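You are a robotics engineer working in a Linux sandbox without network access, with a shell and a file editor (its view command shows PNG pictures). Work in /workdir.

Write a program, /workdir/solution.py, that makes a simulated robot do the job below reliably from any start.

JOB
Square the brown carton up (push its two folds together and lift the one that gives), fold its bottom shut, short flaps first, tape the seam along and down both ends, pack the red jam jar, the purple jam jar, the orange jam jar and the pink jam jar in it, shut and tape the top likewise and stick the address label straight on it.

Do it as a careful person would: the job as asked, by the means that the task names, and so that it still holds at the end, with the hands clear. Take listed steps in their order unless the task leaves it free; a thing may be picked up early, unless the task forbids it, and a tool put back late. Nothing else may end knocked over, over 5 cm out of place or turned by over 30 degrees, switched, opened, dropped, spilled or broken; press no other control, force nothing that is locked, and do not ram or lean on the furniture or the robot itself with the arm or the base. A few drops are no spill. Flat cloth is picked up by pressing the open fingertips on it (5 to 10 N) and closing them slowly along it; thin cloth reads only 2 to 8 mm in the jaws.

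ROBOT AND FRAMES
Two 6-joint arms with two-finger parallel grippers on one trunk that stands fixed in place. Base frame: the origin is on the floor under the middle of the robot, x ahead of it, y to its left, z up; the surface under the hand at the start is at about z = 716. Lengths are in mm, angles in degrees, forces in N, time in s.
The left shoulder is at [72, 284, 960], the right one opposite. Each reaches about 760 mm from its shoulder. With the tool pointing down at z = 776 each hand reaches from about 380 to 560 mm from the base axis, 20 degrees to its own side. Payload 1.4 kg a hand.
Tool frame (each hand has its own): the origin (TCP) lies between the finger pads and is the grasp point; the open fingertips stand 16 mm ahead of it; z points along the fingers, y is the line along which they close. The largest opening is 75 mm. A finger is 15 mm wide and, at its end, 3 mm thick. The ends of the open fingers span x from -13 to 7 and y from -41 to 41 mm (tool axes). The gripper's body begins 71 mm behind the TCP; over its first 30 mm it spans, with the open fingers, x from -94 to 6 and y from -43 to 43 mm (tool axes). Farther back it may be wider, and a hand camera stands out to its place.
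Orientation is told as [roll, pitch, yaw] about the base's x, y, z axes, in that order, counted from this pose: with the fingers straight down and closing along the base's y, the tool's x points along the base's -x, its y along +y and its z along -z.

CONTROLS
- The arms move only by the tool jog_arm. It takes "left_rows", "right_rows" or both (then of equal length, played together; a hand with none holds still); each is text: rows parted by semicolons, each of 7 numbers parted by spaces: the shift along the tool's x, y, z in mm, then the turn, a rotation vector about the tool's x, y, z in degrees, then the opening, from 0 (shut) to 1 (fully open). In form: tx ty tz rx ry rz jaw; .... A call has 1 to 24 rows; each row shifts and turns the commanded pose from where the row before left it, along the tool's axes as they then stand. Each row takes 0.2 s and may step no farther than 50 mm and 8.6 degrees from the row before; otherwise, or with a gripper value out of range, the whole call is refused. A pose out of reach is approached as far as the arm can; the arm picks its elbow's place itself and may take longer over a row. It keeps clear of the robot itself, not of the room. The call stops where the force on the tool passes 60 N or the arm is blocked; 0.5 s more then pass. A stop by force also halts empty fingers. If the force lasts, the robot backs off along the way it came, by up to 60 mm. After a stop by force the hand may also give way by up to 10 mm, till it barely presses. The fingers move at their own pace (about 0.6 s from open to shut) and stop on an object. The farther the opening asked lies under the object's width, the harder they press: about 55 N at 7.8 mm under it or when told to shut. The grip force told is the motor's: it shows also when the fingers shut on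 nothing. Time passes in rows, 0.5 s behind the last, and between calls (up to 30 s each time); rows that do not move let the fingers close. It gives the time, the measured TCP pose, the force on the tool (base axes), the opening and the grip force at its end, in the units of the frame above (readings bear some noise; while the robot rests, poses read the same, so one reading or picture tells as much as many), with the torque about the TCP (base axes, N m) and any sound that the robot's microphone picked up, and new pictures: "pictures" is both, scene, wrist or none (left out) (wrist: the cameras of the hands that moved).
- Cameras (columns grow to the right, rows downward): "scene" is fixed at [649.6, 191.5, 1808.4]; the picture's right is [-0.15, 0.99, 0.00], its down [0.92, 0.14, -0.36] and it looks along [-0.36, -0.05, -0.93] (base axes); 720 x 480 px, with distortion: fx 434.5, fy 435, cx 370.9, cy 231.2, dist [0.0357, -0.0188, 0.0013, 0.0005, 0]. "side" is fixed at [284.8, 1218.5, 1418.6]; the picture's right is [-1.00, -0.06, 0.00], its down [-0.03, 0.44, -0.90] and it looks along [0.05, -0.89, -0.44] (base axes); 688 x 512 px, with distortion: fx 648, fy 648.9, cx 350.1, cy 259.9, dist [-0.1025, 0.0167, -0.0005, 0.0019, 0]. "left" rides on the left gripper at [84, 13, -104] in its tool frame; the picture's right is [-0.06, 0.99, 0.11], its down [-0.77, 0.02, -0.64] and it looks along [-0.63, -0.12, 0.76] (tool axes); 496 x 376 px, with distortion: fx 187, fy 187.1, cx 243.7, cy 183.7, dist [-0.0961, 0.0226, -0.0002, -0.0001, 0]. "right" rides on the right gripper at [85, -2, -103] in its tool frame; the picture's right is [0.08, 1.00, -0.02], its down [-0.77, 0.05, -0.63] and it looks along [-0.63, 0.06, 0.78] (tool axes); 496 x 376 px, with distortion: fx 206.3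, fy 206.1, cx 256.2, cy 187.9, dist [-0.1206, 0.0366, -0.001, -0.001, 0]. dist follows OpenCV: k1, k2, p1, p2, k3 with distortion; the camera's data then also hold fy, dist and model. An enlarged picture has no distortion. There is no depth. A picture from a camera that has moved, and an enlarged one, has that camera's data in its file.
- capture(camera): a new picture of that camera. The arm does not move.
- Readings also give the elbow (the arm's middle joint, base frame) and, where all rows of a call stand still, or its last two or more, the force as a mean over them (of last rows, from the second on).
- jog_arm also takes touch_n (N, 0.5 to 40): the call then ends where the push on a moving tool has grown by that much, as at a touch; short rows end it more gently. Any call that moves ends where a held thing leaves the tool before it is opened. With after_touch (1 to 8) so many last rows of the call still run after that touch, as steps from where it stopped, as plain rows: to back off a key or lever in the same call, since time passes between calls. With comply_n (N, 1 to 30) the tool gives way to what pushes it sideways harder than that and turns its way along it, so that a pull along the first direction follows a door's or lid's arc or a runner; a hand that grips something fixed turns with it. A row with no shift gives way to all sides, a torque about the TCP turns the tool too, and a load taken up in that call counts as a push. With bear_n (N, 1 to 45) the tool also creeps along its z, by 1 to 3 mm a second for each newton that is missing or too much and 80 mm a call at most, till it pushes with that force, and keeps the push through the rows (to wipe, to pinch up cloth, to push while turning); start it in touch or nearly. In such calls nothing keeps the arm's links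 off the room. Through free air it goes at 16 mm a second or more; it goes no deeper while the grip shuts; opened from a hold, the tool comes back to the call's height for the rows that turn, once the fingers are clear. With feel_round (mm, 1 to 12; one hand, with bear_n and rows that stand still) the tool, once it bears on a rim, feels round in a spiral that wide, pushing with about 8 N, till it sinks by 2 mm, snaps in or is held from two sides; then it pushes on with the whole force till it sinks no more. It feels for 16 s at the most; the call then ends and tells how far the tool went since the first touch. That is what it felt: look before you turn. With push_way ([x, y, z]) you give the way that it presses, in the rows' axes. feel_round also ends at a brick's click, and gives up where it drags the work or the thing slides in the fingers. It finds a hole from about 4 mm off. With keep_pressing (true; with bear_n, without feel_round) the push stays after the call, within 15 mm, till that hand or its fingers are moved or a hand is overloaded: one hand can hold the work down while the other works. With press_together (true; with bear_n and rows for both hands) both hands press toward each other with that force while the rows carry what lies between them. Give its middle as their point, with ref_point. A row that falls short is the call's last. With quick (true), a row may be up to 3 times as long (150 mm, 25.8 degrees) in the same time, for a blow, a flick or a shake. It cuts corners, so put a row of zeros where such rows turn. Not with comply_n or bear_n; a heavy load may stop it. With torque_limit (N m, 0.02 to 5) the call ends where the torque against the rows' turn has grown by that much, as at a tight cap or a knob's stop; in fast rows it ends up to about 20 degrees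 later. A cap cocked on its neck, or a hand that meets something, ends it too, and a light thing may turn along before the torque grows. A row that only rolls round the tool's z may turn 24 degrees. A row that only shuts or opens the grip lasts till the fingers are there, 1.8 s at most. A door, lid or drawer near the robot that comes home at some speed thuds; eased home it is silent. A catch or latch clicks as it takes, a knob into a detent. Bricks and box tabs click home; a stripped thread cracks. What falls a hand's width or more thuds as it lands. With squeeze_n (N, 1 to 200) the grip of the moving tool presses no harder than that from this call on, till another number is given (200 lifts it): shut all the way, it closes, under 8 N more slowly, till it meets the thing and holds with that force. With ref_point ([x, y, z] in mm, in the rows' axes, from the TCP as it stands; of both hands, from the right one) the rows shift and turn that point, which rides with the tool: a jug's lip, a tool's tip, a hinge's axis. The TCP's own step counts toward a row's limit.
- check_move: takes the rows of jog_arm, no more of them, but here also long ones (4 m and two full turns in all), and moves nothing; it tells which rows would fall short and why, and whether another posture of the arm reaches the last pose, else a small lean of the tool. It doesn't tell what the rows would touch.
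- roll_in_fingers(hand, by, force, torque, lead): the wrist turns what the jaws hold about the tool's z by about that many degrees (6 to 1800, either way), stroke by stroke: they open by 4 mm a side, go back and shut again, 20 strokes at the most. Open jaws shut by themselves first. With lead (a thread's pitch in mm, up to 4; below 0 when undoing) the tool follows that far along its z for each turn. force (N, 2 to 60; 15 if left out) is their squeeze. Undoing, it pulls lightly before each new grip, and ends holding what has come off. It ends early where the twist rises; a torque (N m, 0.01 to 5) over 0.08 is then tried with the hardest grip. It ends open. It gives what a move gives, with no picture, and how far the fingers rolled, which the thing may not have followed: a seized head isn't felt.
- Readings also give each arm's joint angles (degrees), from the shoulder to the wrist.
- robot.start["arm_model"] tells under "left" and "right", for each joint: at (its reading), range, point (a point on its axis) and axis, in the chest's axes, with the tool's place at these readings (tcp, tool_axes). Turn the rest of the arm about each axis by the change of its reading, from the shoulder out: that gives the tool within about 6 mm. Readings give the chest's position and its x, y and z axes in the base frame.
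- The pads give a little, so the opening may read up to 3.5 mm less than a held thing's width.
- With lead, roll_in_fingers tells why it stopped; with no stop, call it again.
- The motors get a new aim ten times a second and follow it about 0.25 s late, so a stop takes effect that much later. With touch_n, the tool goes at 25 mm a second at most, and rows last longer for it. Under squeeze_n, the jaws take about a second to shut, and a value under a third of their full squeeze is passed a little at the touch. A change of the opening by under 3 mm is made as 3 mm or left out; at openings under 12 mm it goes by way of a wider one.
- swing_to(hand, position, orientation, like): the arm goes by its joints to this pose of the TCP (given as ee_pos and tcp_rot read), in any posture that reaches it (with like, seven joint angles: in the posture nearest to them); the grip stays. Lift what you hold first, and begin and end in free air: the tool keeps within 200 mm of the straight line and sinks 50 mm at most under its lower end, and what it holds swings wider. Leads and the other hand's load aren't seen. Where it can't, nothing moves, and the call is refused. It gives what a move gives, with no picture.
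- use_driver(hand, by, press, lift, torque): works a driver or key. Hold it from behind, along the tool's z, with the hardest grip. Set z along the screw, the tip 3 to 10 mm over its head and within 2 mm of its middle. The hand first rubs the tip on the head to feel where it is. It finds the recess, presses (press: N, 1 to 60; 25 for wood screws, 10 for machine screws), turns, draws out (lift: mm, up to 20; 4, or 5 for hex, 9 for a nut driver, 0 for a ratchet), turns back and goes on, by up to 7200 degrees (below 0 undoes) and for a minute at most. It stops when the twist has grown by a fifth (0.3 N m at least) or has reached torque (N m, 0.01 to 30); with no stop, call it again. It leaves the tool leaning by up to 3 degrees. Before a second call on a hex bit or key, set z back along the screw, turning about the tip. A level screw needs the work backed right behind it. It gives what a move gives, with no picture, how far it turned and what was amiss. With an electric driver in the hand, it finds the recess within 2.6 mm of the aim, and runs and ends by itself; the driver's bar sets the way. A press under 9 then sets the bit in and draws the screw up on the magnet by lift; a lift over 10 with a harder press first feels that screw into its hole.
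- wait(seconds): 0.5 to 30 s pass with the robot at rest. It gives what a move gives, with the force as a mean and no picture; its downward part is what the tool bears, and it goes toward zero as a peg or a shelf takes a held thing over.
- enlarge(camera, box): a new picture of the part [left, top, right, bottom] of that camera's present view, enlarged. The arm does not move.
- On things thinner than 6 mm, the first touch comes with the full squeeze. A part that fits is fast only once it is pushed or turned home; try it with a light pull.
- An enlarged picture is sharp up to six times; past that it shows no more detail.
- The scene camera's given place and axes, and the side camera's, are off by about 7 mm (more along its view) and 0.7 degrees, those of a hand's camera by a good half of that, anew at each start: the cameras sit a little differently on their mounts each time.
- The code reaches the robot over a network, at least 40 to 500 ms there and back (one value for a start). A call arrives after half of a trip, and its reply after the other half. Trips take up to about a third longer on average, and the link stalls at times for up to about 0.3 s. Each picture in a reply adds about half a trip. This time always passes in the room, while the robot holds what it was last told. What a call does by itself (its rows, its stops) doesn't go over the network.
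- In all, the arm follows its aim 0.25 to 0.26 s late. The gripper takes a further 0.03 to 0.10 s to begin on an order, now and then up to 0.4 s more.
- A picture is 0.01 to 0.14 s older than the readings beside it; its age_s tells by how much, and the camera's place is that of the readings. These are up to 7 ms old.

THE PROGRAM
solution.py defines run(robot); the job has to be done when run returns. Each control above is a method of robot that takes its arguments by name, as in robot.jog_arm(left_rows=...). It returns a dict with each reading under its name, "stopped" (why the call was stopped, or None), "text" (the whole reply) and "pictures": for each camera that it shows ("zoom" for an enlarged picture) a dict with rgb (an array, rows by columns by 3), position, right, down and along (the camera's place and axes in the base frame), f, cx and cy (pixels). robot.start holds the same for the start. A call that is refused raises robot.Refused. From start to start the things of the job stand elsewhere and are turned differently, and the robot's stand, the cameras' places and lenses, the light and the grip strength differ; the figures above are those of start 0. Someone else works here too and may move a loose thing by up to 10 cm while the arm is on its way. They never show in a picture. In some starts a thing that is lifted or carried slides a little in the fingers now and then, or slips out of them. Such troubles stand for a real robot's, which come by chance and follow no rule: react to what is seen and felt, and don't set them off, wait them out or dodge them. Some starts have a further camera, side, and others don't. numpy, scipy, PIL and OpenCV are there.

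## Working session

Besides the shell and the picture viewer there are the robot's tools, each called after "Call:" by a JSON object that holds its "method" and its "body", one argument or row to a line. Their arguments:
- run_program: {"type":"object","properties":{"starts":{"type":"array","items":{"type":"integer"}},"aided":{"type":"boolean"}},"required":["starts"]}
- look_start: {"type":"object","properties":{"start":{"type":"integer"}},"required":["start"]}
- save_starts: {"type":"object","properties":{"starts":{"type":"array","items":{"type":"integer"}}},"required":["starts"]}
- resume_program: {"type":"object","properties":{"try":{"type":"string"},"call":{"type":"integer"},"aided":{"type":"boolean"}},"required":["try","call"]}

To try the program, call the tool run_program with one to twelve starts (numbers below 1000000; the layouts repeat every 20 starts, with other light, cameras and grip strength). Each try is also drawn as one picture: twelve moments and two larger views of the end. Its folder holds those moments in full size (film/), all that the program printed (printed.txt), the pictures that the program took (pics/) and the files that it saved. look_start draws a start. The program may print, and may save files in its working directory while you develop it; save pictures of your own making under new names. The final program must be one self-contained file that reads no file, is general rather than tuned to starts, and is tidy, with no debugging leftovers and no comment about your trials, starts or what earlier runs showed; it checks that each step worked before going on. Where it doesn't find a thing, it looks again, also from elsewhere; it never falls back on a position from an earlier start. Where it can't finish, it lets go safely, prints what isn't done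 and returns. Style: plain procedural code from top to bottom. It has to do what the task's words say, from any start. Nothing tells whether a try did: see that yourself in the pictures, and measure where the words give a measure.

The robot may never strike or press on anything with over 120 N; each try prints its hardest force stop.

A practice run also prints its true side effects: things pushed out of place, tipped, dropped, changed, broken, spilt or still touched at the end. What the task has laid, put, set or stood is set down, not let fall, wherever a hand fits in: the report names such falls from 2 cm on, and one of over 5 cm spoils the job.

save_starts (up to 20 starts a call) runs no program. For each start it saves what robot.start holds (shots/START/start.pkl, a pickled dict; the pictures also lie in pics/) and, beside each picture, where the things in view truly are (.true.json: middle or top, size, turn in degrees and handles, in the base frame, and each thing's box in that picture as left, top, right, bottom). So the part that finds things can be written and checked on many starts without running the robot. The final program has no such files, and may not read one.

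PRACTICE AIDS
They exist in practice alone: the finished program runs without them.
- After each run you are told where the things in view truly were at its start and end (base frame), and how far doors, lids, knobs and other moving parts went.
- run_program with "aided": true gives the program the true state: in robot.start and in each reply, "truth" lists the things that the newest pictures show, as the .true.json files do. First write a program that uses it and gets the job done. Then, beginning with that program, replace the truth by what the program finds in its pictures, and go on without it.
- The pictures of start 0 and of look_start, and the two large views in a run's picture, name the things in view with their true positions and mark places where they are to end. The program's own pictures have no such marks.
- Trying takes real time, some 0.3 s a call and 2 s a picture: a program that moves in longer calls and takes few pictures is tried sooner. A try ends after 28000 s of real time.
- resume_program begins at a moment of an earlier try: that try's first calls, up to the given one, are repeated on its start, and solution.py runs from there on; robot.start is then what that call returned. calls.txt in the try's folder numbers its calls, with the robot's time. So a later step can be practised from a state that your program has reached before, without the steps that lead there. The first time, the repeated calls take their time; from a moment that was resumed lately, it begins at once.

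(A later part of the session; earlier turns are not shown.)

```bash
cd /workdir && cat src/e_plan.py dev/devlib2.py dev/d2.py dev/d3.py
```

```text
# ---------------------------------------------------------------- holds, and places that leave room for them

def hold(hand, point, R, jaw=0.0, push=0 * UP, at=FINGERTIP):
    """What a hand is to do, told in the axes of the thing that it works on."""
    return hand, point, R, jaw, push, at


def shifted(holds, by, back=0.0):
    """Holds moved aside and drawn back along the fingers, without their push."""
    return [hold(hand, point + by - back * R[:, 2], R, jaw, at=at) for hand, point, R, jaw, _, at in holds]


def opposed(left, right, squeeze):
    """Two holds that also squeeze along the level line between them."""
    line = unit((right[1] - left[1]) * (1, 1, 0)) * squeeze
    return [(*one[:4], one[4] + side * line, one[5]) for one, side in ((left, 1), (right, -1))]


ROOM = (0 * X, np.eye(3))


def moved(frame, holds):
    """Holds on a thing, told in the axes in which its frame is."""
    origin, A = frame
    return [(hand, origin + A @ point, A @ R, jaw, A @ push, at) for hand, point, R, jaw, push, at in holds]


def waypoints(frame, holds):
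    ways = {}
    for one in moved(frame, holds):
        ways.setdefault(one[0], []).append(tip(*one))
    return ways


def reach(robot, frame, holds, **options):
    """Swings the hands to a hold each."""
    swing(robot, **{hand: way[0] for hand, way in waypoints(frame, holds).items()}, **options)


def work(robot, frame, *stages, step=12.0, **options):
    """Moves the hands through their holds, stage by stage."""
    move(robot, **waypoints(frame, sum(stages, [])), step=step, **options)


def home_in(robot, frame, holds, touch=0 * X, step=8.0, **options):
    """Moves a hand through holds and on, till it has made up its lag behind the last one.
    Gives the frame, moved to where the hand met the thing in the direction of a touch."""
    hand, point, R, jaw, push, at = holds[-1]
    work(robot, frame, holds, step=step, **options)
    lead = 0 * X
    for _ in range(4):
        lag = point - (fingertip(hand, at) - frame[0]) @ frame[1]
        met = touch * (lag @ touch)
        log("   lag", fm(lag))  #DEV
        if norm(lag) > 45:
            break
        if norm(lag - met) < 6:
            return frame[0] - frame[1] @ met, frame[1]
        lead = lead + 0.8 * (lag - met)
        work(robot, frame, [hold(hand, point + lead, R, jaw, push, at)], step=step)
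    if norm(lag - met) > 15:
        raise Trouble("the hand is held back")
    return frame[0] - frame[1] @ met, frame[1]


def approach(robot, frame, holds, locate):
    """Brings the hands near a thing and looks again from there, till it has stayed where it was. Gives its frame."""
    for _ in range(4):
        reach(robot, frame, holds)
        before, frame = frame, locate(robot)
        if norm(frame[0] - before[0]) < 10 and norm(rotvec(before[1].T @ frame[1])) < 6:
            return frame
    raise Trouble("the thing does not stay in its place")


def sweep(first, last, step=8):
    return np.linspace(first, last, 2 + int(abs(last - first) / step))


def grid(*ranges):
    return np.stack(np.meshgrid(*ranges, indexing="ij"), axis=-1).reshape(-1, len(ranges)).astype(float)


def placed(places, local):
    """Balls given in a thing's own axes, for each x, y and yaw of it on the table."""
    middles = local[:, :3] @ about(2, -places[..., 2]) + (places * (1, 1, 0) + UP * S["table"])[..., None, :]
    return np.concatenate([middles, np.broadcast_to(local[:, 3:], middles.shape[:-1] + (1,))], axis=-1)


def best_place(places, bulk, stages, but=(), cost=0.0):
    """The place of a thing that leaves most room round its bulk and for the hands at the stages of a step, and that room.
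    Degrees to a joint's limit count like millimetres."""
    A, spheres = about(2, places[:, 2]), placed(places, bulk)

    def postures(hand, point, R, jaw, push, at):
        q = joints(hand, places * (1, 1, 0) + UP * S["table"] + A @ (point - R @ at), A @ R)
        return hand, q + give(hand, q, push * UP, at), jaw

    stages = [[postures(*one) for one in stage] for stage in stages]
    least = np.vstack([room(spheres, None, but)[1:], (on_map(S["on table"], spheres) + 6 * bulk[:, 2]).min(axis=1),
                       *[slack(q).min(axis=1) + 20 for stage in stages for _, q, _ in stage]]).min(axis=0).clip(None, 30)
    checked = np.zeros(len(places), bool)
    while not checked[best := (least - cost).argmax()]:
        some = np.argsort(np.where(checked, np.inf, cost - least))[:60]
        checked[some] = True
        for stage in stages:
            arms = {hand: balls(hand, q[some], jaw) for hand, q, jaw in stage}
            gaps = [room(arm, hand, but)[1:] for hand, arm in arms.items()]
            for gap in gaps:
                gap[0] += 15
            gaps += [balls_gap(*arms.values()) + 10] if len(arms) == 2 else []
            least[some] = np.vstack([least[some], *gaps]).min(axis=0)
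    return places[best], least[best]


def ease(holds, but=("carton",)):
    """The least room that holds, told in the room's axes, leave the hands."""
    arms = [(hand, joints(hand, point - R @ at, R), jaw) for hand, point, R, jaw, _, at in holds]
    return min(min(slack(q).min() + 20, room(balls(hand, q, jaw), hand, but)[1:].min() + 10) for hand, q, jaw in arms)


def easiest(options, stages_of, enough=25):
    """The first option whose stages leave the hands enough room, or else most."""
    return max(options, key=lambda option: min(ease(sum(stages_of(option), [])), enough))

import pickle, os, json, time, zlib
from PIL import Image
DEV = {"n": 0, "t0": time.time(), "draw": False, "keep": True, "k": 0, "truth": []}
np.set_printoptions(precision=1, suppress=True, linewidth=200)


def log(*a):
    with open("log.txt", "a") as fh:
        print("[%d]" % DEV["n"], *a, file=fh)


class Counting:
    def __init__(self, robot):
        self._r = robot
        self.start = robot.start
        self.Refused = robot.Refused

    def __getattr__(self, name):
        f = getattr(self._r, name)

        def g(**k):
            if name == "jog_arm" and "sent" in S: save_state()
            r = f(**k)
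            DEV["n"] += 1
            if "truth" in r:
                DEV["truth"] = r["truth"]
            for line in r["text"].split("\n"):
                if name in ("jog_arm", "wait") and not line.startswith(("left_", "right_", "clock", "chest", "left joints", "right joints", "stops so")):
                    log("   >>", line[:200])
            return r
        return g


def save_state():
    os.makedirs("state", exist_ok=True)
    s = dict(S)
    s["reading"] = {k: v for k, v in S["reading"].items() if k not in ("pictures", "truth")}
    if "scene" in s:
        s["scene"] = {k: v for k, v in s["scene"].items() if k != "hues"}
        s["scene"]["rgb"] = s["scene"]["rgb"][:, :, :0]
    pickle.dump(s, open("state/%d.pkl" % DEV["n"], "wb"))


def after_call(reply):
    with open("moves.pkl", "ab") as fh:
        pickle.dump((DEV["n"], reply["clock"], {h: (S["sent"][h], motor_angles(h), S["aim"][h], DEV["tracks"].get(h)) for h in HANDS}, DEV["truth"]), fh)
    save_state()


def begin(robot, resume=None):
    robot = Counting(robot)
    if resume:
        n = max(k for k in (int(f[:-4]) for f in os.listdir("/workdir/runs/%s/state" % resume[0])) if k <= resume[1])
        S.update(pickle.load(open("/workdir/runs/%s/state/%d.pkl" % (resume[0], n), "rb")))
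        DEV["n"] = resume[1]
    DEV["truth"] = robot.start.get("truth", [])
    return robot


def keep_view(view):
    view["n"], view["truth"] = DEV["n"], DEV["truth"]
    if DEV["keep"]:
        os.makedirs("views", exist_ok=True)
        v = dict(view, rgb=cv2.imencode(".jpg", view["rgb"], [cv2.IMWRITE_JPEG_QUALITY, 97, cv2.IMWRITE_JPEG_SAMPLING_FACTOR, cv2.IMWRITE_JPEG_SAMPLING_FACTOR_444])[1], truth=DEV["truth"])
        pickle.dump(v, open("views/%03d_%s.pkl" % (DEV["n"], view["camera"]), "wb"))


def load_view(path):
    v = pickle.load(open(path, "rb"))
    v["rgb"] = cv2.imdecode(v["rgb"], 1)
    return develop(v)


def draw_fit(views, slabs, marks):
    if not DEV["draw"]:
        return
    os.makedirs("my", exist_ok=True)
    for view, (which, local, normal, pixels) in zip(views, marks):
        im = view["rgb"].copy()
        for m, A, h in zip(*slabs):
            ring = np.vstack([np.linspace(a, b, 8) for a, b in (((1, 1, 0), (1, -1, 0)), ((1, -1, 0), (-1, -1, 0)), ((-1, -1, 0), (-1, 1, 0)), ((-1, 1, 0), (1, 1, 0)))])
            uv = project(view, m + (ring * h) @ A.T)
            if np.isfinite(uv).all():
                cv2.polylines(im, [(uv * 8).astype(np.int32)], False, (255, 255, 255), 1, cv2.LINE_AA, 3)
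        for p, e in zip(pixels, misfit(view, slabs, (which, local, normal, pixels))):
            if np.isfinite(p).all():
                cv2.circle(im, tuple(int(round(x)) for x in p), 2, (0, 255, 0) if abs(e) < 2.5 else (255, 0, 255), -1)
        Image.fromarray(im).save("my/%03d_%s.jpg" % (view["n"], view["camera"]), quality=85)


def check_tracks(tracks):
    DEV["tracks"] = {h: t[:, :6].astype(np.float32) for h, t in tracks.items()}
    B = {h: balls(h, tracks[h][:, 6:12], tracks[h][-1, 12]) if h in tracks else balls(h, S["aim"][h][:6], S["aim"][h][6]) for h in HANDS}
    for h, t in tracks.items():
        if DEV.get("lean" + h, 0) > DEV.get("tell lean", 7): log("   ~lean", h[0], DEV["lean" + h])
        DEV["lean" + h] = 0
        m = margin(t[1:, :6])
        if m.min() <= 0:
            log("   !! LIMIT", h, m.argmin(), "/", len(t), t[1 + m.argmin(), 6:12])
        g = box_gap(B[h], *beam(h))
        if g.min() < 1:
            log("   !! BEAM", h, g.argmin(), "/", len(t), round(g.min()))
    g = balls_gap(B["left"], B["right"])
    if g.min() < 5:
        log("   !! ARMS", g.argmin(), "/", len(g), round(g.min()))


def truth(name):
    for t in DEV["truth"]:
        if t["name"] == name:
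            return t


def fm(v, d=0):
    return "(" + ",".join("%.*f" % (d, x + 0.0) for x in v) + ")"


PARTS = ['brown carton'] + ['brown carton %s wall' % w for w in ('right', 'back', 'left')] + ['brown carton %s %s flap' % (w, e) for e in ('bottom', 'top') for w in ('front', 'right', 'back', 'left')]


def true_carton(T=None, guess=None):
    """Carton numbers from the truth (missing flaps keep the guess)."""
    T = {t["name"]: t for t in (DEV["truth"] if T is None else T)}
    x = np.array(S["carton"] if guess is None else guess, float)
    for i, n in enumerate(PARTS):
        if n in T and "now" in T[n]:
            if i > 3: x[3 + i] = T[n]["now"]
            else: x[SKEW] = 180 - T[n]["now"] if i == 2 else T[n]["now"]
    k = [i for i, n in enumerate(PARTS) if n in T]
    if len(k) < 4: return x * np.nan
    x[:6] = least_squares(lambda y: (carton_slabs(np.r_[y, x[6:]])[0][k] - [T[PARTS[i]]["centre"] for i in k]).ravel().tolist() + [y[5] * .05], x[:6]).x
    return x


def best_true(numbers):
    """The truth, told in the same labels as the given numbers."""
    T = {}
    for t in DEV.get("truths", []): T.update({k["name"]: k for k in t})
    k = [i for i, n in enumerate(PARTS) if n in T]
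    if len(k) < 4: return None
    P = np.array([T[PARTS[i]]["centre"] for i in k], float)
    ang = np.array([T[n].get("now", 0.0) if n in T else np.nan for n in PARTS], float)
    sk = np.nanmean([ang[1], 180 - ang[2], ang[3]]) if np.isfinite(ang[1:4]).any() else numbers[SKEW]
    best = None
    for walls, swap, skew in (((0, 1, 2, 3), 0, sk), ((2, 3, 0, 1), 0, sk), ((0, 3, 2, 1), 1, 180 - sk), ((2, 1, 0, 3), 1, 180 - sk)):
        src = list(walls) + [4 + 4 * swap + w for w in walls] + [8 - 4 * swap + w for w in walls]
        x = np.r_[numbers[:6], skew, np.nan_to_num(ang[src[4:]])]
        mine = [src.index(i) for i in k]
        r = least_squares(lambda y: np.r_[(carton_slabs(np.r_[y, x[6:]])[0][mine] - P).ravel(), (y[5] - numbers[5]) * (30 if abs(numbers[4]) > 60 else .05)], x[:6])
        c = norm(carton_slabs(x)[0][mine] - P).mean() + 3 * np.sqrt(r.cost / len(k))
        if best is None or c < best[0]: best = c, np.r_[r.x, skew, ang[src[4:]]]
    return best[1]


def brief(x):
    return fm(x[:3]) + " y%.0f t%.0f r%.0f sk%.0f " % tuple(x[3:7]) + fm(x[7:11]) + fm(x[11:])


def tell_carton(views, numbers, doubt, cover, shares):
    DEV["truths"] = [v["truth"] for v in views]
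    t = best_true(numbers)
    with open("fits.pkl", "ab") as fh:
        pickle.dump(([(v["n"], v["camera"]) for v in views], S["carton"].copy(), doubt, numbers, t), fh)
    log("see", len(views), brief(numbers), fm(shares, 2), "sd%.1f" % np.sqrt(cover[0, 0] + cover[1, 1]), "" if t is None else "ERR " + brief(numbers - t))


def hands():
    return " ".join("%s%s F%s g%.0f" % (h[0].upper(), fm(fingertip(h) - UP * S["table"]), fm(felt(h)), opening(h)) for h in HANDS)


def peek(robot, tag, cams=("scene",)):
    if not DEV.get("peek", True) or "truth" not in robot.start:
        return log("@", tag, hands())
    DEV["truths"] = [look(robot, c, *((carton_slabs(S["carton"])[0].mean(axis=0), 300) if c == "scene" else ()))["truth"] for c in cams]
    t = best_true(S["carton"])
    log("@", tag, "" if t is None else brief(t), hands())


def leaned(hand, n):
    DEV["lean" + hand] = max(DEV.get("lean" + hand, 0), n)


def peek_gun(robot, tag, frame=None):
    o = []
    if DEV.get("peek", True) and "truth" in robot.start:
        look(robot, "left")
        t = truth("red tape gun")
        if t: o = ["gun", fm(t["centre"]), "y%.0f t%.0f" % (t["yaw"], t["tilt"])]
        if t and len(S["load"]["left"][0]):
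            p, R = pose("left"); o += ["in hand", fm(S["in hand"][1].T @ (R.T @ (t["centre"] - p) - S["in hand"][0]))]
    if frame is not None:
        at = S["in hand"][0] + S["in hand"][1] @ (ROLLER - 2.5 * Y)
        o += ["roller", fm((fingertip("left", at) - frame[0]) @ frame[1]), "F", fm(felt("left", at) @ frame[1]), "R", fm((fingertip("right") - frame[0]) @ frame[1])]
    log("@", tag, *o, "g%.1f" % opening("left"), S["heard"][-4:])


def tell_lid(view, value, lid):
    T = [(norm(vec(*t["centre"][:2]) - lid[:2]), k, t) for k, t in enumerate(t for t in view["truth"] if t["name"] == "jam jar")]
    e = min(T, key=lambda x: x[0]) if T else None
    log("lid " if view["camera"] == "scene" else "LID", "%.2f" % value, fm(lid, 1), *(("#%d" % e[1], "ERR", fm(vec(*lid[:3]) - (*e[2]["centre"][:2], e[2]["foot_top_z"][1]))) if e else ()))


def peek_jars(robot, tag, frame=None):
    o = []
    if DEV.get("peek", True) and "truth" in robot.start:
        look(robot, "right")
        p, R = pose("right")
        for k, t in enumerate(t for t in DEV["truth"] if t["name"] == "jam jar"):
            if norm(t["centre"] - p) < 50: o += ["in hand #%d" % k, fm((t["centre"] - p) @ R)]
            if frame and norm(t["centre"] - frame[0]) < 110: o += [fm((t["centre"] - frame[0]) @ frame[1]) + "t%.0f z%.0f" % (t["tilt"], t["foot_top_z"][0] - S["table"])]
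    log("@", tag, *o, "g%.1f" % opening("right"), "F", fm(felt("right")))


def peek_label(robot, tag, frame=None):
    o = []
    if DEV.get("peek", True) and "truth" in robot.start:
        look(robot, "scene", fingertip("left") if frame is None else frame[0], 160)
        if not truth("address label"): look(robot, "left")
        t = truth("address label")
        if t: o = [fm(t["centre"] if frame is None else (t["centre"] - frame[0]) @ frame[1]), "y%.0f t%.0f" % (wrap(t["yaw"] + 90 - (S["label"][2] if frame is None else S["carton"][YAW]), 180), t["tilt"]), t["foot_top_z"]]
    log("@", tag, *o, hands())


def part2(robot):
    S["spot"], m = work_spot()
    log("spot", fm(S["spot"]), round(m))
    stand_up(robot)
    set_right(robot)


def part3(robot):
    S["things"]["zone"] = [(*lying(S["spot"] - (0, 0, 6), 100), vec(125, 100, 100))]
    S["park"], m = gun_park()
    S["things"].pop("zone")
    take_gun(robot, False)
    lay_gun(robot, False, S["park"])


def part4(robot):
    fold_short_flaps(robot)
    fold_long_flaps(robot)


def part5(robot):
    take_gun(robot, True)
    tape_seam(robot)
    lay_gun(robot, True, S["park"])


def run(robot):
    robot = begin(robot); wake(robot)
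    try:
        get_to_know_arms(robot)
        take_stock(robot)
        note_carton(S["carton"])
        square_up(robot)
        for part in (part2, part3, part4, part5):
            log("=====", part.__name__)
            part(robot)
    except Trouble as t:
        log("TROUBLE", t)
    print("calls", DEV["n"], "real", round(time.time() - DEV["t0"]))
```

```bash
cd /workdir && cat src/g_fold.py src/h_tape.py
```

```text
# ---------------------------------------------------------------- standing the carton up

# A standing carton's frame lies at its middle, with x along the seam, away from the robot. The flaps that are up count as the top ones.
ON_FLAPS, ON_BOTTOM, HALF_BULK = HALF_HIGH + FLAP, HALF_HIGH + CARD, vec(104, 79, 125)


def resting(middle, turned, skew, below, above):
    """The numbers of a carton with its middle at a place."""
    numbers = np.r_[0, 0, 0, turned, skew, np.full(4, below), above]
    numbers[PLACE] = middle - carton_slabs(numbers)[0][:4].mean(axis=0)
    return numbers


def carton_frame():
    return carton_slabs(S["carton"])[0][:4].mean(axis=0), about(2, S["carton"][YAW])


def see_standing(robot, cameras=HANDS, free=None):
    taped = S["carton"][BOTTOM][0] > 45
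    doubt = np.r_[20, 20, 1.0 * taped, 10, 1.5 * taped, 0, 1 if taped else 12, np.zeros(4), np.full(4, 4)]
    see_carton(robot, doubt, cameras, cameras if free is None else free)
    return carton_frame()


def watch_carton(robot, hands=HANDS):
    swing(robot, **{hand: watching(hand, carton_frame()[0]) for hand in hands})


def flap_pinch(hand, end, slant, jaw, askew=0.0, skew=90.0):
    """A hand's fingers astride the upright short flap at the far (1) or the near (-1) end, slanting in from the hand's side."""
    side, A = (1 if hand == "left" else -1), about(2, 90 - skew)
    point = end * HALF_LONG * X + side * 15 * A[:, 1] + 102 * UP
    return [hold(hand, point, A @ about(1, askew) @ lean(-side * Y, slant, side * Y), jaw, at=0 * X)]


SLANTS = (52, 60, 44, 68, 36)


def uprighting(hand):
    """The frames through which the carton goes from lying to standing, told by the short wall that a hand holds."""
    wall, W, _ = (part[3 if hand == "left" else 1] for part in carton_slabs(S["carton"]))
    B = np.column_stack([W[:, 2], -W[:, 0], -W[:, 1]])
    goal, E = lying(S["spot"] - (0, 0, 10), ON_FLAPS)
    frames = [(wall + HALF_LONG * B[:, 0], B)]
    for part in np.linspace(0, 1, 13):
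        A = from_rotvec(rotvec(E @ B.T) * part) @ B
        middle = wall + (goal - HALF_LONG * E[:, 0] - wall) * part + HALF_LONG * A[:, 0]
        middle[2] = S["table"] + np.interp(part, (0, 0.5, 1), (8, 25, 16)) + np.abs(A[2]) @ HALF_BULK
        frames.append((middle, A))
    return frames + [(middle - 14 * UP, A)]


def stand_up(robot):
    """Takes the squared carton by a bottom flap and stands it on its top flaps."""
    def merit(option):
        hand, slant, askew = option
        holds = [moved(frame, flap_pinch(hand, -1, slant, 0.8, askew))[0] for frame in uprighting(hand)[::2]]
        return min(ease(holds), 20) - askew / 3

    hand, slant, askew = max([(hand, slant, askew) for hand in HANDS[::-1] for slant in SLANTS for askew in range(0, 30, 5)], key=merit)
    log("pinch", hand, slant, askew, round(merit((hand, slant, askew)) + askew / 3))  #DEV
    around, pinch = (flap_pinch(hand, -1, slant, jaw, askew) for jaw in (0.8, 0.0))
    swing(robot, **{other(hand): aside(other(hand))})
    approach(robot, uprighting(hand)[0], shifted(around, 0, 70), lambda robot: see_lying(robot) and uprighting(hand)[0])
    frames = uprighting(hand)
    work(robot, frames[0], shifted(around, 0, 70), around)
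    grip(robot, **{hand: 0.0})
    peek(robot, "pinched")  #DEV
    if opening(hand) < 1.0:
        raise Trouble("the flap was missed")
    work(robot, ROOM, *[moved(frame, pinch) for frame in frames[1:]], step=15)
    peek(robot, "stood")  #DEV
    grip(robot, **{hand: 0.8})
    work(robot, frames[-1], shifted(around, 30 * UP, 45))
    side = 1 if hand == "left" else -1
    note_carton(resting(lying(S["spot"], ON_FLAPS)[0], (S["spot"][2] - 10 - 12 * side, 90, 0), 90 - 12 * side, 0, -15 * vec(1 + side, 0, 1 - side, 0)))


def set_right(robot):
    """Takes the open carton by both short flaps and stands it square on the spot where it is worked on."""
    for _ in range(4):
        watch_carton(robot)
        frame, skew = see_standing(robot), S["carton"][SKEW]
        goal = lying(S["spot"], frame[0][2] - S["table"])
        if norm(frame[0] - goal[0]) < 16 and abs(S["carton"][YAW] - S["spot"][2]) < 5 and abs(skew - 90) < 3:
            return
        grasps = [(hand, end, easiest(SLANTS, lambda slant: [moved(at, flap_pinch(hand, end, slant, 0.8, 0, skew)) for at in (frame, goal)]))
                  for hand, end in zip(HANDS, (1, -1))]

        def pinches(jaw, skew):
            return sum((flap_pinch(*grasp, jaw, 0, skew) for grasp in grasps), [])

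        frame = approach(robot, frame, shifted(pinches(0.8, skew), 35 * UP, 45), see_standing)
        work(robot, frame, pinches(0.8, skew))
        grip(robot, 0.0, 0.0)
        peek(robot, "both")  #DEV
        work(robot, ROOM, moved(frame, shifted(pinches(0.0, skew), 10 * UP)), moved(goal, shifted(pinches(0.0, 90 - 0.8 * (skew - 90)), 10 * UP)),
             moved(goal, shifted(pinches(0.0, 90), 10 * UP) + pinches(0.0, 90)), degrees=4)
        peek(robot, "trued")  #DEV
        grip(robot, 0.6, 0.6)
        work(robot, goal, shifted(pinches(0.6, 90), 35 * UP, 45))
        note_carton(resting(goal[0], (S["spot"][2], 90, 0), 90, S["carton"][BOTTOM][0], S["carton"][TOP]))
    raise Trouble("the carton does not stand square")


# ---------------------------------------------------------------- folding

def flap_push(hand, hinge, out, angle, radius, R, force, jaw=0.0, at=FINGERTIP):
    """A finger on the outside of a flap that is folded in by an angle, with the downward part of its force."""
    point = hinge + (UP * cos(angle) - out * sin(angle)) * radius + (out * cos(angle) + UP * sin(angle)) * 3 + UP * 4 * sin(angle)
    return hold(hand, point, R, jaw, -UP * force * max(sin(angle), 0), at)


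def level_part(angle, force):
    """The level part of the force that folds a flap."""
    return force * min(angle / 12, 1) * cos(angle)


def far_folder(angle, force, jaw=1.0, tilt=0.0):
    """The open left hand with one finger on the far short flap; its other finger comes down on the near one."""
    return flap_push("left", vec(HALF_LONG, 14, 44.4), X, angle, 62, about(1, -tilt) @ lean(-Y, 28, Y), force, jaw, vec(0, 3 + 37 * jaw, 16))


def far_bender(angle, jaw, force=0.0):
    """The left hand's fingers astride the far short flap, turning with it."""
    A = about(1, -angle)
    return hold("left", vec(HALF_LONG, 14, 44.4) + 58 * A[:, 2], A @ lean(-Y, 28, Y), jaw, -UP * force)


def near_folder(angle, force):
    return flap_push("right", vec(-HALF_LONG, -12, 44.4), -X, angle, np.interp(angle, (35, 90), (68, 48)), lean(vec(1, 0.4, 0), 45, -Y), force)


def left_folder(angle, force):
    return flap_push("left", vec(0, HALF_SHORT, HALF_HIGH), Y, angle, np.interp(angle, (35, 90), (67, 54)), lean(-Y, 38, -X), force)


def right_folder(angle, force):
    return flap_push("right", vec(0, -HALF_SHORT, HALF_HIGH), -Y, angle, np.interp(angle, (20, 90), (62, 46)), lean(vec(0.47, 1, 0), 42, -X), force)


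def seam_holder(angle, force, x=30.0, radius=76.0):
    """The right hand's fingers on the edge of the right long flap; when it is shut, they lie across the seam."""
    way = vec(0.21, 1, 0)
    one = flap_push("right", vec(x, -HALF_SHORT, HALF_HIGH), -Y, angle, radius, lean(way, 48, way), 0, 0.0, vec(-10, 0, 7))
    return [(*one[:4], force * vec(0, cos(angle), -sin(angle)), one[5])]


def sink(robot, hand, height, most):
    """Presses the fingertips down to a height, with no more than so many newtons."""
    for _ in range(4):
        point, down = fingertip(hand), -felt(hand)[2]
        if point[2] < height + 3 or down > most - 2:
            return
        move(robot, **{hand: tip(hand, vec(*point[:2], max(height, point[2] - 12)), pose(hand)[1], None, -UP * min(down + 1, most - 4))})


def as_held(hand, frame):
    """The hold with which a hand now presses down."""
    return moved((-frame[0] @ frame[1], frame[1].T), [hold(hand, fingertip(hand), pose(hand)[1], None, felt(hand) * UP)])[0]


def fold_short_flaps(robot):
    """Holds the far short flap while the near one is folded, then folds it too. The open left hand is left holding both down."""
    ready = [far_bender(0, 0.7)] + shifted([near_folder(0, 0)], -30 * X)
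    frame = approach(robot, carton_frame(), shifted(ready, 55 * UP), see_standing)
    work(robot, frame, shifted(ready, 40 * UP), ready)
    grip(robot, 0.0)
    if opening("left") < 1.0:
        raise Trouble("the flap was missed")
    work(robot, frame, *[opposed(far_bender(0, 0.0, 7), near_folder(angle, 3.5), level_part(angle, 5)) for angle in sweep(0, 92, 4)])
    sink(robot, "right", frame[0][2] + 46, 12)
    peek(robot, "near")  #DEV
    work(robot, frame, [far_bender(angle, 0.0, 5) for angle in sweep(0, 42)], degrees=4)
    peek(robot, "bent")  #DEV
    work(robot, frame, *[opposed(far_folder(44, 4, jaw, min(42, 84 * (1 - jaw))), as_held("right", frame), 1.5) for jaw in np.linspace(0.2, 1, 9)])
    peek(robot, "opened")  #DEV
    S["carton"][TOP][1::2] = 94
    for _ in range(3):
        holding = as_held("right", frame)
        work(robot, frame, *[opposed(far_folder(angle, 3), holding, level_part(angle, 3)) for angle in sweep(46, 92, 4)])
        sink(robot, "left", frame[0][2] + 46, 14)
        peek(robot, "far")  #DEV
        frame = see_standing(robot, ())
        log("off", fm(as_held("left", frame)[1]))  #DEV
        if abs(as_held("left", frame)[1][0]) < 7:
            break
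        work(robot, frame, shifted([as_held("left", frame)], 50 * UP), shifted([far_folder(46, 0)], 8 * UP))
    work(robot, frame, shifted([near_folder(90, 0)], vec(-15, 0, 40)), shifted([near_folder(90, 0)], vec(-55, 0, 110)), step=15)
    sink(robot, "left", frame[0][2] + 40, 22)
    peek(robot, "short", ("scene", "left", "right"))  #DEV


def fold_long_flaps(robot):
    """Folds the long flaps over the short ones; the right hand is left holding the seam shut."""
    flare = min(S["carton"][TOP][2], 0)
    frame = see_standing(robot, ("right",))
    holding = as_held("left", frame)
    reach(robot, frame, shifted([right_folder(flare, 0)], vec(0, -35, 55)))
    work(robot, frame, shifted([right_folder(flare, 0)], -30 * Y))
    work(robot, frame, *[opposed(holding, right_folder(angle, 6), min((angle - flare) / 2, 5.5) * cos(angle)) for angle in sweep(flare, 45, 4)])
    peek(robot, "right")  #DEV
    leaving = [hold("left", point, holding[2], 1.0) for point in (vec(0, 35, 100), vec(0, 70, 165))]
    leaving += shifted([left_folder(0, 0)], vec(0, 35, 60)) + shifted([left_folder(0, 0)], 30 * Y)
    work(robot, frame, leaving, [right_folder(angle, 7) for angle in (50, 60, 78, 88)], step=15)
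    peek(robot, "out")  #DEV
    work(robot, frame, *[opposed(left_folder(angle, 7), right_folder(88, 11), level_part(angle, 6)) for angle in sweep(0, 92, 4)],
         [left_folder(92, 11), right_folder(90, 9)])
    S["carton"][TOP] = 90
    robot.wait(seconds=6)
    frame = see_standing(robot, ())
    work(robot, frame, *[shifted([right_folder(angle, 0)], UP * (90 - angle) / 3) for angle in (75, 60, 45)])
    S["things"].pop("carton")
    reach(robot, frame, shifted(seam_holder(48, 0), 12 * UP))
    work(robot, frame, *[seam_holder(angle, (angle - 45) / 8) for angle in sweep(50, 90)], seam_holder(90, 16))
    work(robot, frame, [left_folder(90, 0)], shifted([left_folder(90, 0)], vec(0, 60, 70)), step=15)
    note_carton(S["carton"])
    peek(robot, "held", ("scene", "left", "right"))  #DEV


# ---------------------------------------------------------------- the tape gun

def gun_grasp(for_taping, jaw):
    """The left hand on the gun's handle. For taping it has to sit the other way round, for which the gun must lie across the arm's way."""
    point, R = (vec(-44, -17, -3), lean(X, 8, X)) if for_taping else (vec(-44, -17, 5), lean(X, 3, -X))
    return [hold("left", point, R, jaw, at=0 * X)]


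def gun_in_hand(for_taping):
    """The gun's frame in the tool's axes, as a grasp should leave it."""
    _, point, R, *_ = gun_grasp(for_taping, 0.0)[0]
    return -point @ R, R.T


def see_gun(robot):
    S["gun"] = search(robot, "tape gun", find_gun, "left")
    S["things"]["gun"] = gun_boxes(S["gun"])
    return lying(S["gun"], GUN_HEIGHT)


def slide_gun(robot, by):
    """Slides the gun under a fingertip on its hub, for places where the robot's beam is in the way of a grasp."""
    def finger(along=0.0, down=0.0, onward=0.0):
        middle, A = lying(S["gun"], GUN_HEIGHT)
        point = middle + A @ HUB + 26 * UP + by * along - 12 * unit(by)
        return [hold("left", point, outward("left", point), 0.0, unit(by) * onward - UP * down)]

    reach(robot, ROOM, shifted(finger(), 70 * UP))
    see_gun(robot)
    work(robot, ROOM, shifted(finger(), 30 * UP), finger(), finger(0, 20), finger(0, 20, 12), finger(1, 20, 12), finger(1, 15), finger(1),
         shifted(finger(1), 70 * UP), step=9)
    peek_gun(robot, "slid")  #DEV
    see_gun(robot)


def short_of_room(place):
    """How much farther out than at a place the gun has to lie for the hand to get round its handle."""
    return next((out for out in range(0, 100, 5) if ease(moved(lying(place + out * X, GUN_HEIGHT), gun_grasp(False, 1.0)), S["things"]) > 8), 0)


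def take_gun(robot, for_taping):
    if not for_taping and short_of_room(S["gun"]):
        slide_gun(robot, (short_of_room(S["gun"]) + 15) * X)
    around = gun_grasp(for_taping, 1.0)
    frame = approach(robot, lying(S["gun"], GUN_HEIGHT), shifted(around, 75 * UP), see_gun)
    work(robot, frame, shifted(around, 50 * UP), around)
    grip(robot, 0.0)
    if not 12 < opening("left") < 32:
        raise Trouble("the tape gun was missed")
    S["in hand"] = origin, A = gun_in_hand(for_taping)
    S["things"].pop("gun")
    S["load"]["left"] = np.column_stack([origin + GUN_BALLS[:, :3] @ A.T, GUN_BALLS[:, 3]]), 4 * UP, origin + A @ vec(16, -15, 0)
    work(robot, frame, shifted(gun_grasp(for_taping, 0.0), 40 * UP))
    peek_gun(robot, "taken")  #DEV


def lay_gun(robot, for_taping, place):
    frame = lying(place, GUN_HEIGHT)
    reach(robot, frame, shifted(gun_grasp(for_taping, 0.0), 40 * UP), step=22)
    work(robot, frame, gun_grasp(for_taping, 0.0), step=8)
    S["load"]["left"] = EMPTY
    work(robot, frame, gun_grasp(for_taping, 0.0))
    grip(robot, 0.8)
    work(robot, frame, shifted(gun_grasp(for_taping, 0.8), 75 * UP))
    S["gun"], S["things"]["gun"] = place, gun_boxes(place)
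    peek_gun(robot, "laid")  #DEV


def roller_hold(x, z, slant, push=0 * X, y=0.0):
    """The gun with its roller at a place over the seam, its nose slanting down and back."""
    origin, A = S["in hand"]
    nose, back = -vec(cos(slant), 0, sin(slant)), vec(-sin(slant), 0, cos(slant))
    return [hold("left", vec(x, y, z), np.column_stack([nose, back, np.cross(nose, back)]) @ A.T, 0.0, vec(*push), origin + A @ (ROLLER - 2.5 * Y))]


def tape_seam(robot):
    """Rolls the tape up the near wall, along the seam and down the far wall, and cuts it there."""
    frame = carton_frame()
    reach(robot, frame, roller_hold(-60, 100, 78, y=170), step=25)
    home_in(robot, frame, roller_hold(-100, 90, 82, y=60) + roller_hold(-135, 80, 82), step=15)
    peek_gun(robot, "near", frame)  #DEV
    frame = home_in(robot, frame, roller_hold(-135, 0, 82) + roller_hold(-115.5, 0, 82, (5, 0, 0)), X)
    peek_gun(robot, "press", frame)  #DEV
    S["heard"].clear()
    home_in(robot, frame, roller_hold(-115.5, 42, 82, (5, 0, 1)) + roller_hold(-112, 60, 82, (3, 0, 0.5)) + roller_hold(-84, 66, 82), step=6)
    peek_gun(robot, "edge", frame)  #DEV
    frame = home_in(robot, frame, roller_hold(-80, 62, 82, (0.5, 0, -6)) + roller_hold(-25, 62, 76, (0.5, 0, -6)), UP, step=6)
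    peek_gun(robot, "half", frame)  #DEV
    if "rip" not in S["heard"] or "snap" in S["heard"]:
        raise Trouble("the tape did not run")
    beside = seam_holder(90, 0, 0, 21)
    work(robot, frame, seam_holder(90, 0), shifted(seam_holder(90, 0) + beside, 15 * UP), beside, seam_holder(90, 14, 0, 21), step=8)
    frame = home_in(robot, frame, roller_hold(30, 62, 65, (0.5, 0, -6)) + roller_hold(55, 62, 50, (0.5, 0, -6)), UP, degrees=3)
    peek_gun(robot, "along", frame)  #DEV
    home_in(robot, frame, roller_hold(85, 62, 32, (0, 0, -5)) + roller_hold(108, 62, 30, (0, 0, -2)) + roller_hold(124, 56, 30) + roller_hold(124, 34, 30), degrees=3)
    peek_gun(robot, "over", frame)  #DEV
    frame = home_in(robot, frame, roller_hold(115.5, 32, 32, (-6, 0, -1)) + roller_hold(115.5, -3, 32, (-6, 0, -1)), X)
    peek_gun(robot, "wall", frame)  #DEV
    for slant in (54, 60, 66):
        if "snap" not in S["heard"]:
            work(robot, frame, roller_hold(115.5, -3, slant, (-6, 0, -1)), step=8, degrees=3)
    peek_gun(robot, "cut", frame)  #DEV
    work(robot, frame, roller_hold(115.5, 5, 50), roller_hold(140, 10, 45), roller_hold(140, 100, 45), step=8)
    work(robot, frame, beside, shifted(beside, vec(0, -50, 70)))
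    work(robot, frame, roller_hold(20, 150, 60, y=170), step=25)
    peek(robot, "taped", ("scene", "right"))  #DEV


# ---------------------------------------------------------------- turning the carton over

def wall_clamp(x, z, squeeze, out=0.0, bearing=0.0):
    """Fingertips on both long walls, between which the carton can swing."""
    return opposed(hold("left", vec(x, 78.5 + out, z), lean(vec(0.3, -1, 0), 48, -X), 0.0, UP * bearing),
                   hold("right", vec(x, -78.5 - out, z), lean(vec(0.3, 1, 0), 48, -X), 0.0, UP * bearing), squeeze)


def turn_over(robot):
    """Lifts the carton by two points under its middle of mass, so that its bottom swings down, and sets it down on that."""
    frame = approach(robot, carton_frame(), wall_clamp(-25, 90, 0, 40), see_standing)
    goal = lying(S["spot"], 0)
    work(robot, frame, wall_clamp(-25, -60, 0, 30), wall_clamp(-25, -60, 0), wall_clamp(-25, -60, 5), step=10)
    peek(robot, "clamped")  #DEV
    work(robot, goal, wall_clamp(-45, 190, 5, 0, 0.5), step=10)
    S["carton"][TIP] = -90
    peek(robot, "lifted", ("scene", "left"))  #DEV
    robot.wait(seconds=3)
    peek(robot, "swung", ("scene", "left"))  #DEV
    work(robot, goal, wall_clamp(-45, 165, 5), wall_clamp(-10, 140, 5), wall_clamp(25, 106, 5), step=6)
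    peek(robot, "down", ("scene", "left"))  #DEV
    work(robot, goal, wall_clamp(25, 110, 0), wall_clamp(25, 115, 0, 35), wall_clamp(25, 230, 0, 45))
    note_carton(resting(lying(S["spot"], ON_BOTTOM)[0], (S["spot"][2], 90, 0), 90, 90, np.zeros(4)))


# ---------------------------------------------------------------- where to work

def work_spot():
    """Where on the table the standing carton can be folded, taped and turned over."""
    S["in hand"] = gun_in_hand(True)
    stages = [[far_bender(0, 0.7)], shifted([near_folder(0, 0)], -30 * X), shifted([left_folder(0, 0)], 30 * Y), shifted([right_folder(0, 0)], -30 * Y),
              [left_folder(92, 11), right_folder(88, 9)], seam_holder(90, 16), seam_holder(90, 14, 0, 21)]
    stages += [roller_hold(*at) for at in ((-130, 80, 82), (-125, 5, 82), (-20, 62, 76), (128, 62, 30), (128, -3, 32), (115, -3, 54))]
    stages = [moved((height * UP, np.eye(3)), stage) for height in (ON_FLAPS, ON_BOTTOM) for stage in stages]
    bulk = grid(np.linspace(-104, 104, 5), np.linspace(-79, 79, 4), (0, 60, 170), [10])
    places = grid(np.arange(380, 480, 10), np.arange(-130, 170, 10), np.arange(16, 50, 4))
    return best_place(places, bulk, stages, ("carton",), norm((places - (425, -40, 28)) * (1, 0.4, 3)) / 10)


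def gun_park():
    """Where the gun can lie across the left arm's way, clear of the work."""
    bulk = np.vstack([GUN_BALLS + (0, 0, GUN_HEIGHT, 0), [(*point, 0) for point in (HUB, ROLLER, vec(-10, -15, 0))]])
    stages = [shifted(gun_grasp(for_taping, 0.8), height * UP) for for_taping in (False, True) for height in (GUN_HEIGHT, 100)]
    places = grid(np.arange(200, 620, 16), np.arange(100, 640, 16), np.r_[-132:-30:8, 40:140:8])
    return best_place(places, bulk, stages, ("gun",), norm(places - S["gun"]) / 40)
```

```bash
cd /workdir && cat dev/dry.py dev/dry2.py dev/dr dev/l dev/ed.py dev/v.py; dev/rs 075/8 399 'part4(robot)
part5(robot)'
```

```text
"""Runs solution.py on an ideal stand-in, to find reach problems and typos."""
import sys,os,pickle,json,re,glob,io,contextlib,shutil
import numpy as np
sys.path.insert(0,'/workdir'); import solution as M
from scipy.spatial.transform import Rotation
src=open('/workdir/solution.py').read()
m=re.search(r"begin\(robot, *\('(\w+)', *(\d+)\)\)",src)
s=int(m.group(1).split('start')[1]) if m else int(sys.argv[1])
st=pickle.load(open(f'/workdir/shots/{s%20}/start.pkl','rb'))
sys.path.insert(0,'/workdir/dev'); from maps import things
tr=things(s%20)
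if m:
    for l in open(f'/workdir/runs/{m.group(1)}/truth.jsonl'):
        d=json.loads(l)
        if d['n']<=int(m.group(2)): tr=list({**{t['name']+(str(i) if t['name']=='jam jar' else ''):t for i,t in enumerate(tr)},**{t['name']:t for t in d['truth'] if t['name']!='jam jar'}}.values())
class Fake:
    class Refused(Exception): pass
    start=dict(st,truth=tr); cur=None; t=0
    def rep(s):
        r={'stopped':None,'text':'','clock':s.t,'truth':tr}
        if s.cur is None: s.cur={h:list(M.S['aim'][h]) for h in M.HANDS}
        for h,(p,R,j) in s.cur.items():
            r[h+'_ee_pos']=list(p); r[h+'_tcp_rot']=list(Rotation.from_matrix(R@M.DOWN_POSE).as_euler('xyz',degrees=True)); r[h+'_ft_force']=[0,0,0]; r[h+'_finger_gap']=j*75; r[h+'_wrist_torque']=[0,0,0]
        return r
    def jog_arm(s,**k):
        s.rep()
        for h in M.HANDS:
            rows=k.get(h+'_rows')
            if rows:
                n=len(rows.split(';'))
                for row in rows.split(';'):
                    v=np.array(row.split(),float); p,R,_=s.cur[h]
                    assert np.linalg.norm(v[:3])<=50 and np.linalg.norm(v[3:6])<=8.6 and 0<=v[6]<=1,row
                    s.cur[h]=[p+R@v[:3],R@M.from_rotvec(v[3:6]),v[6]]
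        s.t+=1+.2*n
        return s.rep()
    def wait(s,seconds): s.t+=seconds; return s.rep()
    def capture(s,camera): return {'text':'','pictures':st['pictures'],'truth':tr}
    def enlarge(s,camera,box): return {'text':'','pictures':{'zoom':st['pictures'][camera]},'truth':tr}
shutil.rmtree('/tmp/dry',ignore_errors=True); os.makedirs('/tmp/dry'); os.chdir('/tmp/dry')
import warnings; warnings.simplefilter('ignore')
f=Fake(); b=io.StringIO()
try:
    with contextlib.redirect_stdout(b): M.run(f)
finally:
    print('\n'.join(l for l in b.getvalue().split('\n') if '!!' in l or l.startswith('#'))); print('dry time',round(f.t))
exec(open('/workdir/dev/off.py').read())
def setup(s):
    R=Fake(s); S.clear(); S.update(pickle.load(open(f'/workdir/out/lay{s}.pkl','rb'))); S['load']={h:EMPTY for h in HANDS}; S['reading']=R.r
    S['sent']={h:motor_angles(h) for h in HANDS}; [take_aim(h,0) for h in HANDS]; note_carton(S['carton']); DEV['n']=0
    return Counting(R)
see_carton=lambda robot,*a,**k: note_carton(S['carton'])
peek=lambda *a:None
after_call=lambda r:None
exec(open('/workdir/dev/d2.py').read())
see_gun=lambda robot: lying(S['gun'],GUN_HEIGHT)
peek_gun=peek_label=peek_jars=peek
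see_label=lambda robot: lying(S["label"],75)
_op=opening
opening=lambda h: max(_op(h),20)
LOG=[]
log=lambda *a: LOG.append('[%d]'%DEV['n']+' '.join(map(str,a)).strip())
def show(place,holds,height=0):
    W=waypoints(lying(vec(*place),height),holds); Q={h:state_of(h,w[0]) for h,w in W.items()}; B={h:balls(h,q[:6],q[6]) for h,q in Q.items()}
    o=[]
    for h in B: 
        g=box_gap(B[h][:,None],*BEAM); o+=[h[0],fm(Q[h][:6]),'beam %.0f:%d'%(g.min(),g.argmin())]
    if len(B)==2:
        g=norm(B['left'][:,None,:3]-B['right'][None,:,:3])-B['left'][:,None,3]-B['right'][None,:,3]; o+=['arms %.0f'%g.min(),np.array(np.unravel_index(g.argmin(),g.shape))]
    print(place,*o)
if __name__=='__main__':
  for s in eval(sys.argv[2]) if len(sys.argv)>2 else range(20):
    robot=setup(s); LOG.clear(); t=time.time()
    try: exec(sys.argv[1])
    except Trouble as e:
        import traceback; LOG.append('TROUBLE %s %s'%(e,[(f.name,f.lineno) for f in traceback.extract_tb(e.__traceback__)[2:-1]]))
    print(s,'%.0fs'%(time.time()-t),*LOG)
#!/bin/bash
cd /workdir
(python3 dev/dry2.py "$(cat $1)" "range(0,10)" > /tmp/o1 2>&1 &  python3 dev/dry2.py "$(cat $1)" "range(10,20)" > /tmp/o2 2>&1; wait); cat /tmp/o1 /tmp/o2 | cut -c1-${2:-400}
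#!/bin/bash
# usage: l run from starts...
r=$1; f=$2; shift; shift
for s in "$@"; do echo "== $s"; awk -v f=$f '{n=substr($1,2)+0} n>=f' /workdir/runs/${r}_start$s/log.txt | grep -v -E "sight|calib|lid " | cut -c1-230 | sed 's/ t-\?0 r-\?0//g; s/-0\([,) ]\)/0\1/g; s/nan/_/g; s/ t90 r-\?0//'; done
import glob
def F(k): return glob.glob('/workdir/src/%s_*.py'%k)[0] if len(k)==1 else '/workdir/'+k
def rep(k,a,b,n=1):
    s=open(F(k)).read(); assert s.count(a)>=1 and (n==0 or s.count(a)==n),(k,a,s.count(a)); open(F(k),'w').write(s.replace(a,b))
def fn(k,name,text):
    "replace (or delete) a top-level function"
    import re
    s=open(F(k)).read(); m=re.search(r'^def %s\(.*?(?=^\S|\Z)'%name,s,re.S|re.M); assert m,name
    tail=s[m.end():]; body=text.strip('\n')
    open(F(k),'w').write((s[:m.start()]+(body+'\n\n\n' if body else '')+tail).rstrip('\n')+'\n')
# usage: v.py cols width run:call[,call...] ...   (montage of kept views -> out/a.png)
import sys,glob,pickle,cv2
from PIL import Image,ImageDraw
cols,w=int(sys.argv[1]),int(sys.argv[2]); ims=[]
for a in sys.argv[3:]:
    r,cs=a.split(':'); r=r.replace('/','_start')
    for c in cs.split(','):
        for f in glob.glob('/workdir/runs/%s/views/%03d_*'%(r,int(c))):
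            i=Image.fromarray(cv2.imdecode(pickle.load(open(f,'rb'))['rgb'],1)); i=i.resize((w,int(i.height*w/i.width)),Image.LANCZOS)
            ImageDraw.Draw(i).text((3,3),r+' '+c,fill=(255,255,0)); ims.append(i)
rows=[ims[k:k+cols] for k in range(0,len(ims),cols)]; hs=[max(i.height for i in r) for r in rows]
M=Image.new('RGB',(w*cols,sum(hs)))
for j,r in enumerate(rows):
    for k,i in enumerate(r): M.paste(i,(k*w,sum(hs[:j])))
M.save('/workdir/out/a.png')
```

Call:
{"method": "resume_program", "body": {
  "try": "075_start8",
  "call": 399,
  "aided": true
}}

```text
start 8: the program ran to its end; ended at 861 s after 60 calls; force stops 0; side effects: jam carton front top is still touched; jam gun is still touched; jam carton back top is still touched; picture: runs/076_start8/film.png
truly, at the start (base frame, mm): brown carton middle [490.0, 56.0, 728.0], turned -92.0 degrees; jam jar middle [404.0, -410.0, 764.0], turned 81.0 degrees; brown carton inside top [448.0, 58.0, 805.0], turned -92.0 degrees; jam jar middle [425.0, -314.0, 764.0], turned 14.0 degrees; jam jar middle [522.0, -363.0, 764.0], turned -23.0 degrees; jam jar middle [469.0, -422.0, 764.0], turned -18.0 degrees; address label middle [417.0, 453.0, 802.0], turned -76.0 degrees; hand towel middle [326.0, -770.0, 887.0], its own corners [[190.0, -1007.0, 887.0], [488.0, -983.0, 887.0], [457.0, -541.0, 887.0], [159.0, -565.0, 887.0]], 100% lying open; soap bar drawer middle [352.0, -704.0, 782.0], slid to 0.0 (shut 0.0, open 270.0); label feeder middle [442.0, 459.0, 764.0], turned -76.0 degrees; red tape gun middle [457.0, 305.0, 755.0], turned -5.0 degrees; jar tray middle [469.0, -369.0, 733.0], turned -112.0 degrees; brown carton left bottom flap middle [408.0, 84.0, 735.0],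 turned to 0.0 degrees (shut 90.0, open 0.0)
truly, at the end (base frame, mm): brown carton middle [356.0, 94.0, 781.0], turned 28.0 degrees; jam jar middle [414.0, 86.0, 769.0], turned 17.0 degrees; jam jar middle [447.0, 14.0, 767.0], turned 131.0 degrees; jam jar middle [329.0, 40.0, 769.0], turned -108.0 degrees; jam jar middle [369.0, -34.0, 767.0], turned 101.0 degrees; address label middle [417.0, 453.0, 802.0], turned -76.0 degrees; brown carton right top flap middle [449.0, 55.0, 823.0], turned to 90.0 degrees (shut 90.0, open 0.0); brown carton back top flap middle [411.0, -9.0, 826.0], turned to 89.4 degrees (shut 90.0, open 0.0); brown carton front top flap middle [375.0, 59.0, 827.0], turned to 90.3 degrees (shut 90.0, open 0.0); red tape gun middle [353.0, 17.0, 991.0], turned -148.0 degrees; brown carton left top flap middle [336.0, -5.0, 823.0], turned to 90.0 degrees (shut 90.0, open 0.0); brown carton right wall middle [482.0, 73.0, 778.0], turned to 89.7 degrees (shut 90.0, open 0.0); brown carton back wall middle [428.0, -42.0, 776.0], turned to 90.3 degrees (shut 90.0, open 0.0); brown carton right bottom flap middle [448.0, 57.0, 734.0], turned to 89.6 degrees (shut 90.0, open 0.0); brown carton back bottom flap middle [410.0, -7.0, 728.0], turned to 88.4 degrees (shut 90.0, open 0.0); brown carton front bottom flap middle [373.0, 61.0, 730.0], turned to 88.3 degrees (shut 90.0, open 0.0)
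truly, parts that move: soap bar drawer slides from 0 (shut) to 270 (open) mm: 0 at the start, 0 to 0 on the way, 0 at the end; brown carton left bottom flap turns from 90 (shut) to 0 (open) degrees: 0 at the start, 0 to 89.6 on the way, 89.5 at the end; brown carton front top flap turns from 90 (shut) to 0 (open) degrees: 1.5 at the start, 1.3 to 90.3 on the way, 90.3 at the end; brown carton left top flap turns from 90 (shut) to 0 (open) degrees: 1.1 at the start, -2 to 100.2 on the way, 90 at the end; brown carton back top flap turns from 90 (shut) to 0 (open) degrees: 1.5 at the start, 1.2 to 90.3 on the way, 89.4 at the end; brown carton left wall turns from 90 (shut) to 0 (open) degrees: 89.7 at the start, 89.7 to 89.7 on the way, 89.7 at the end; brown carton right top flap turns from 90 (shut) to 0 (open) degrees: 1 at the start, -1.3 to 97.5 on the way, 90 at the end; brown carton back wall turns from 90 (shut) to 0 (open) degrees: 90.3 at the start, 90.3 to 90.3 on the way, 90.3 at the end
calls 459 real 642
```

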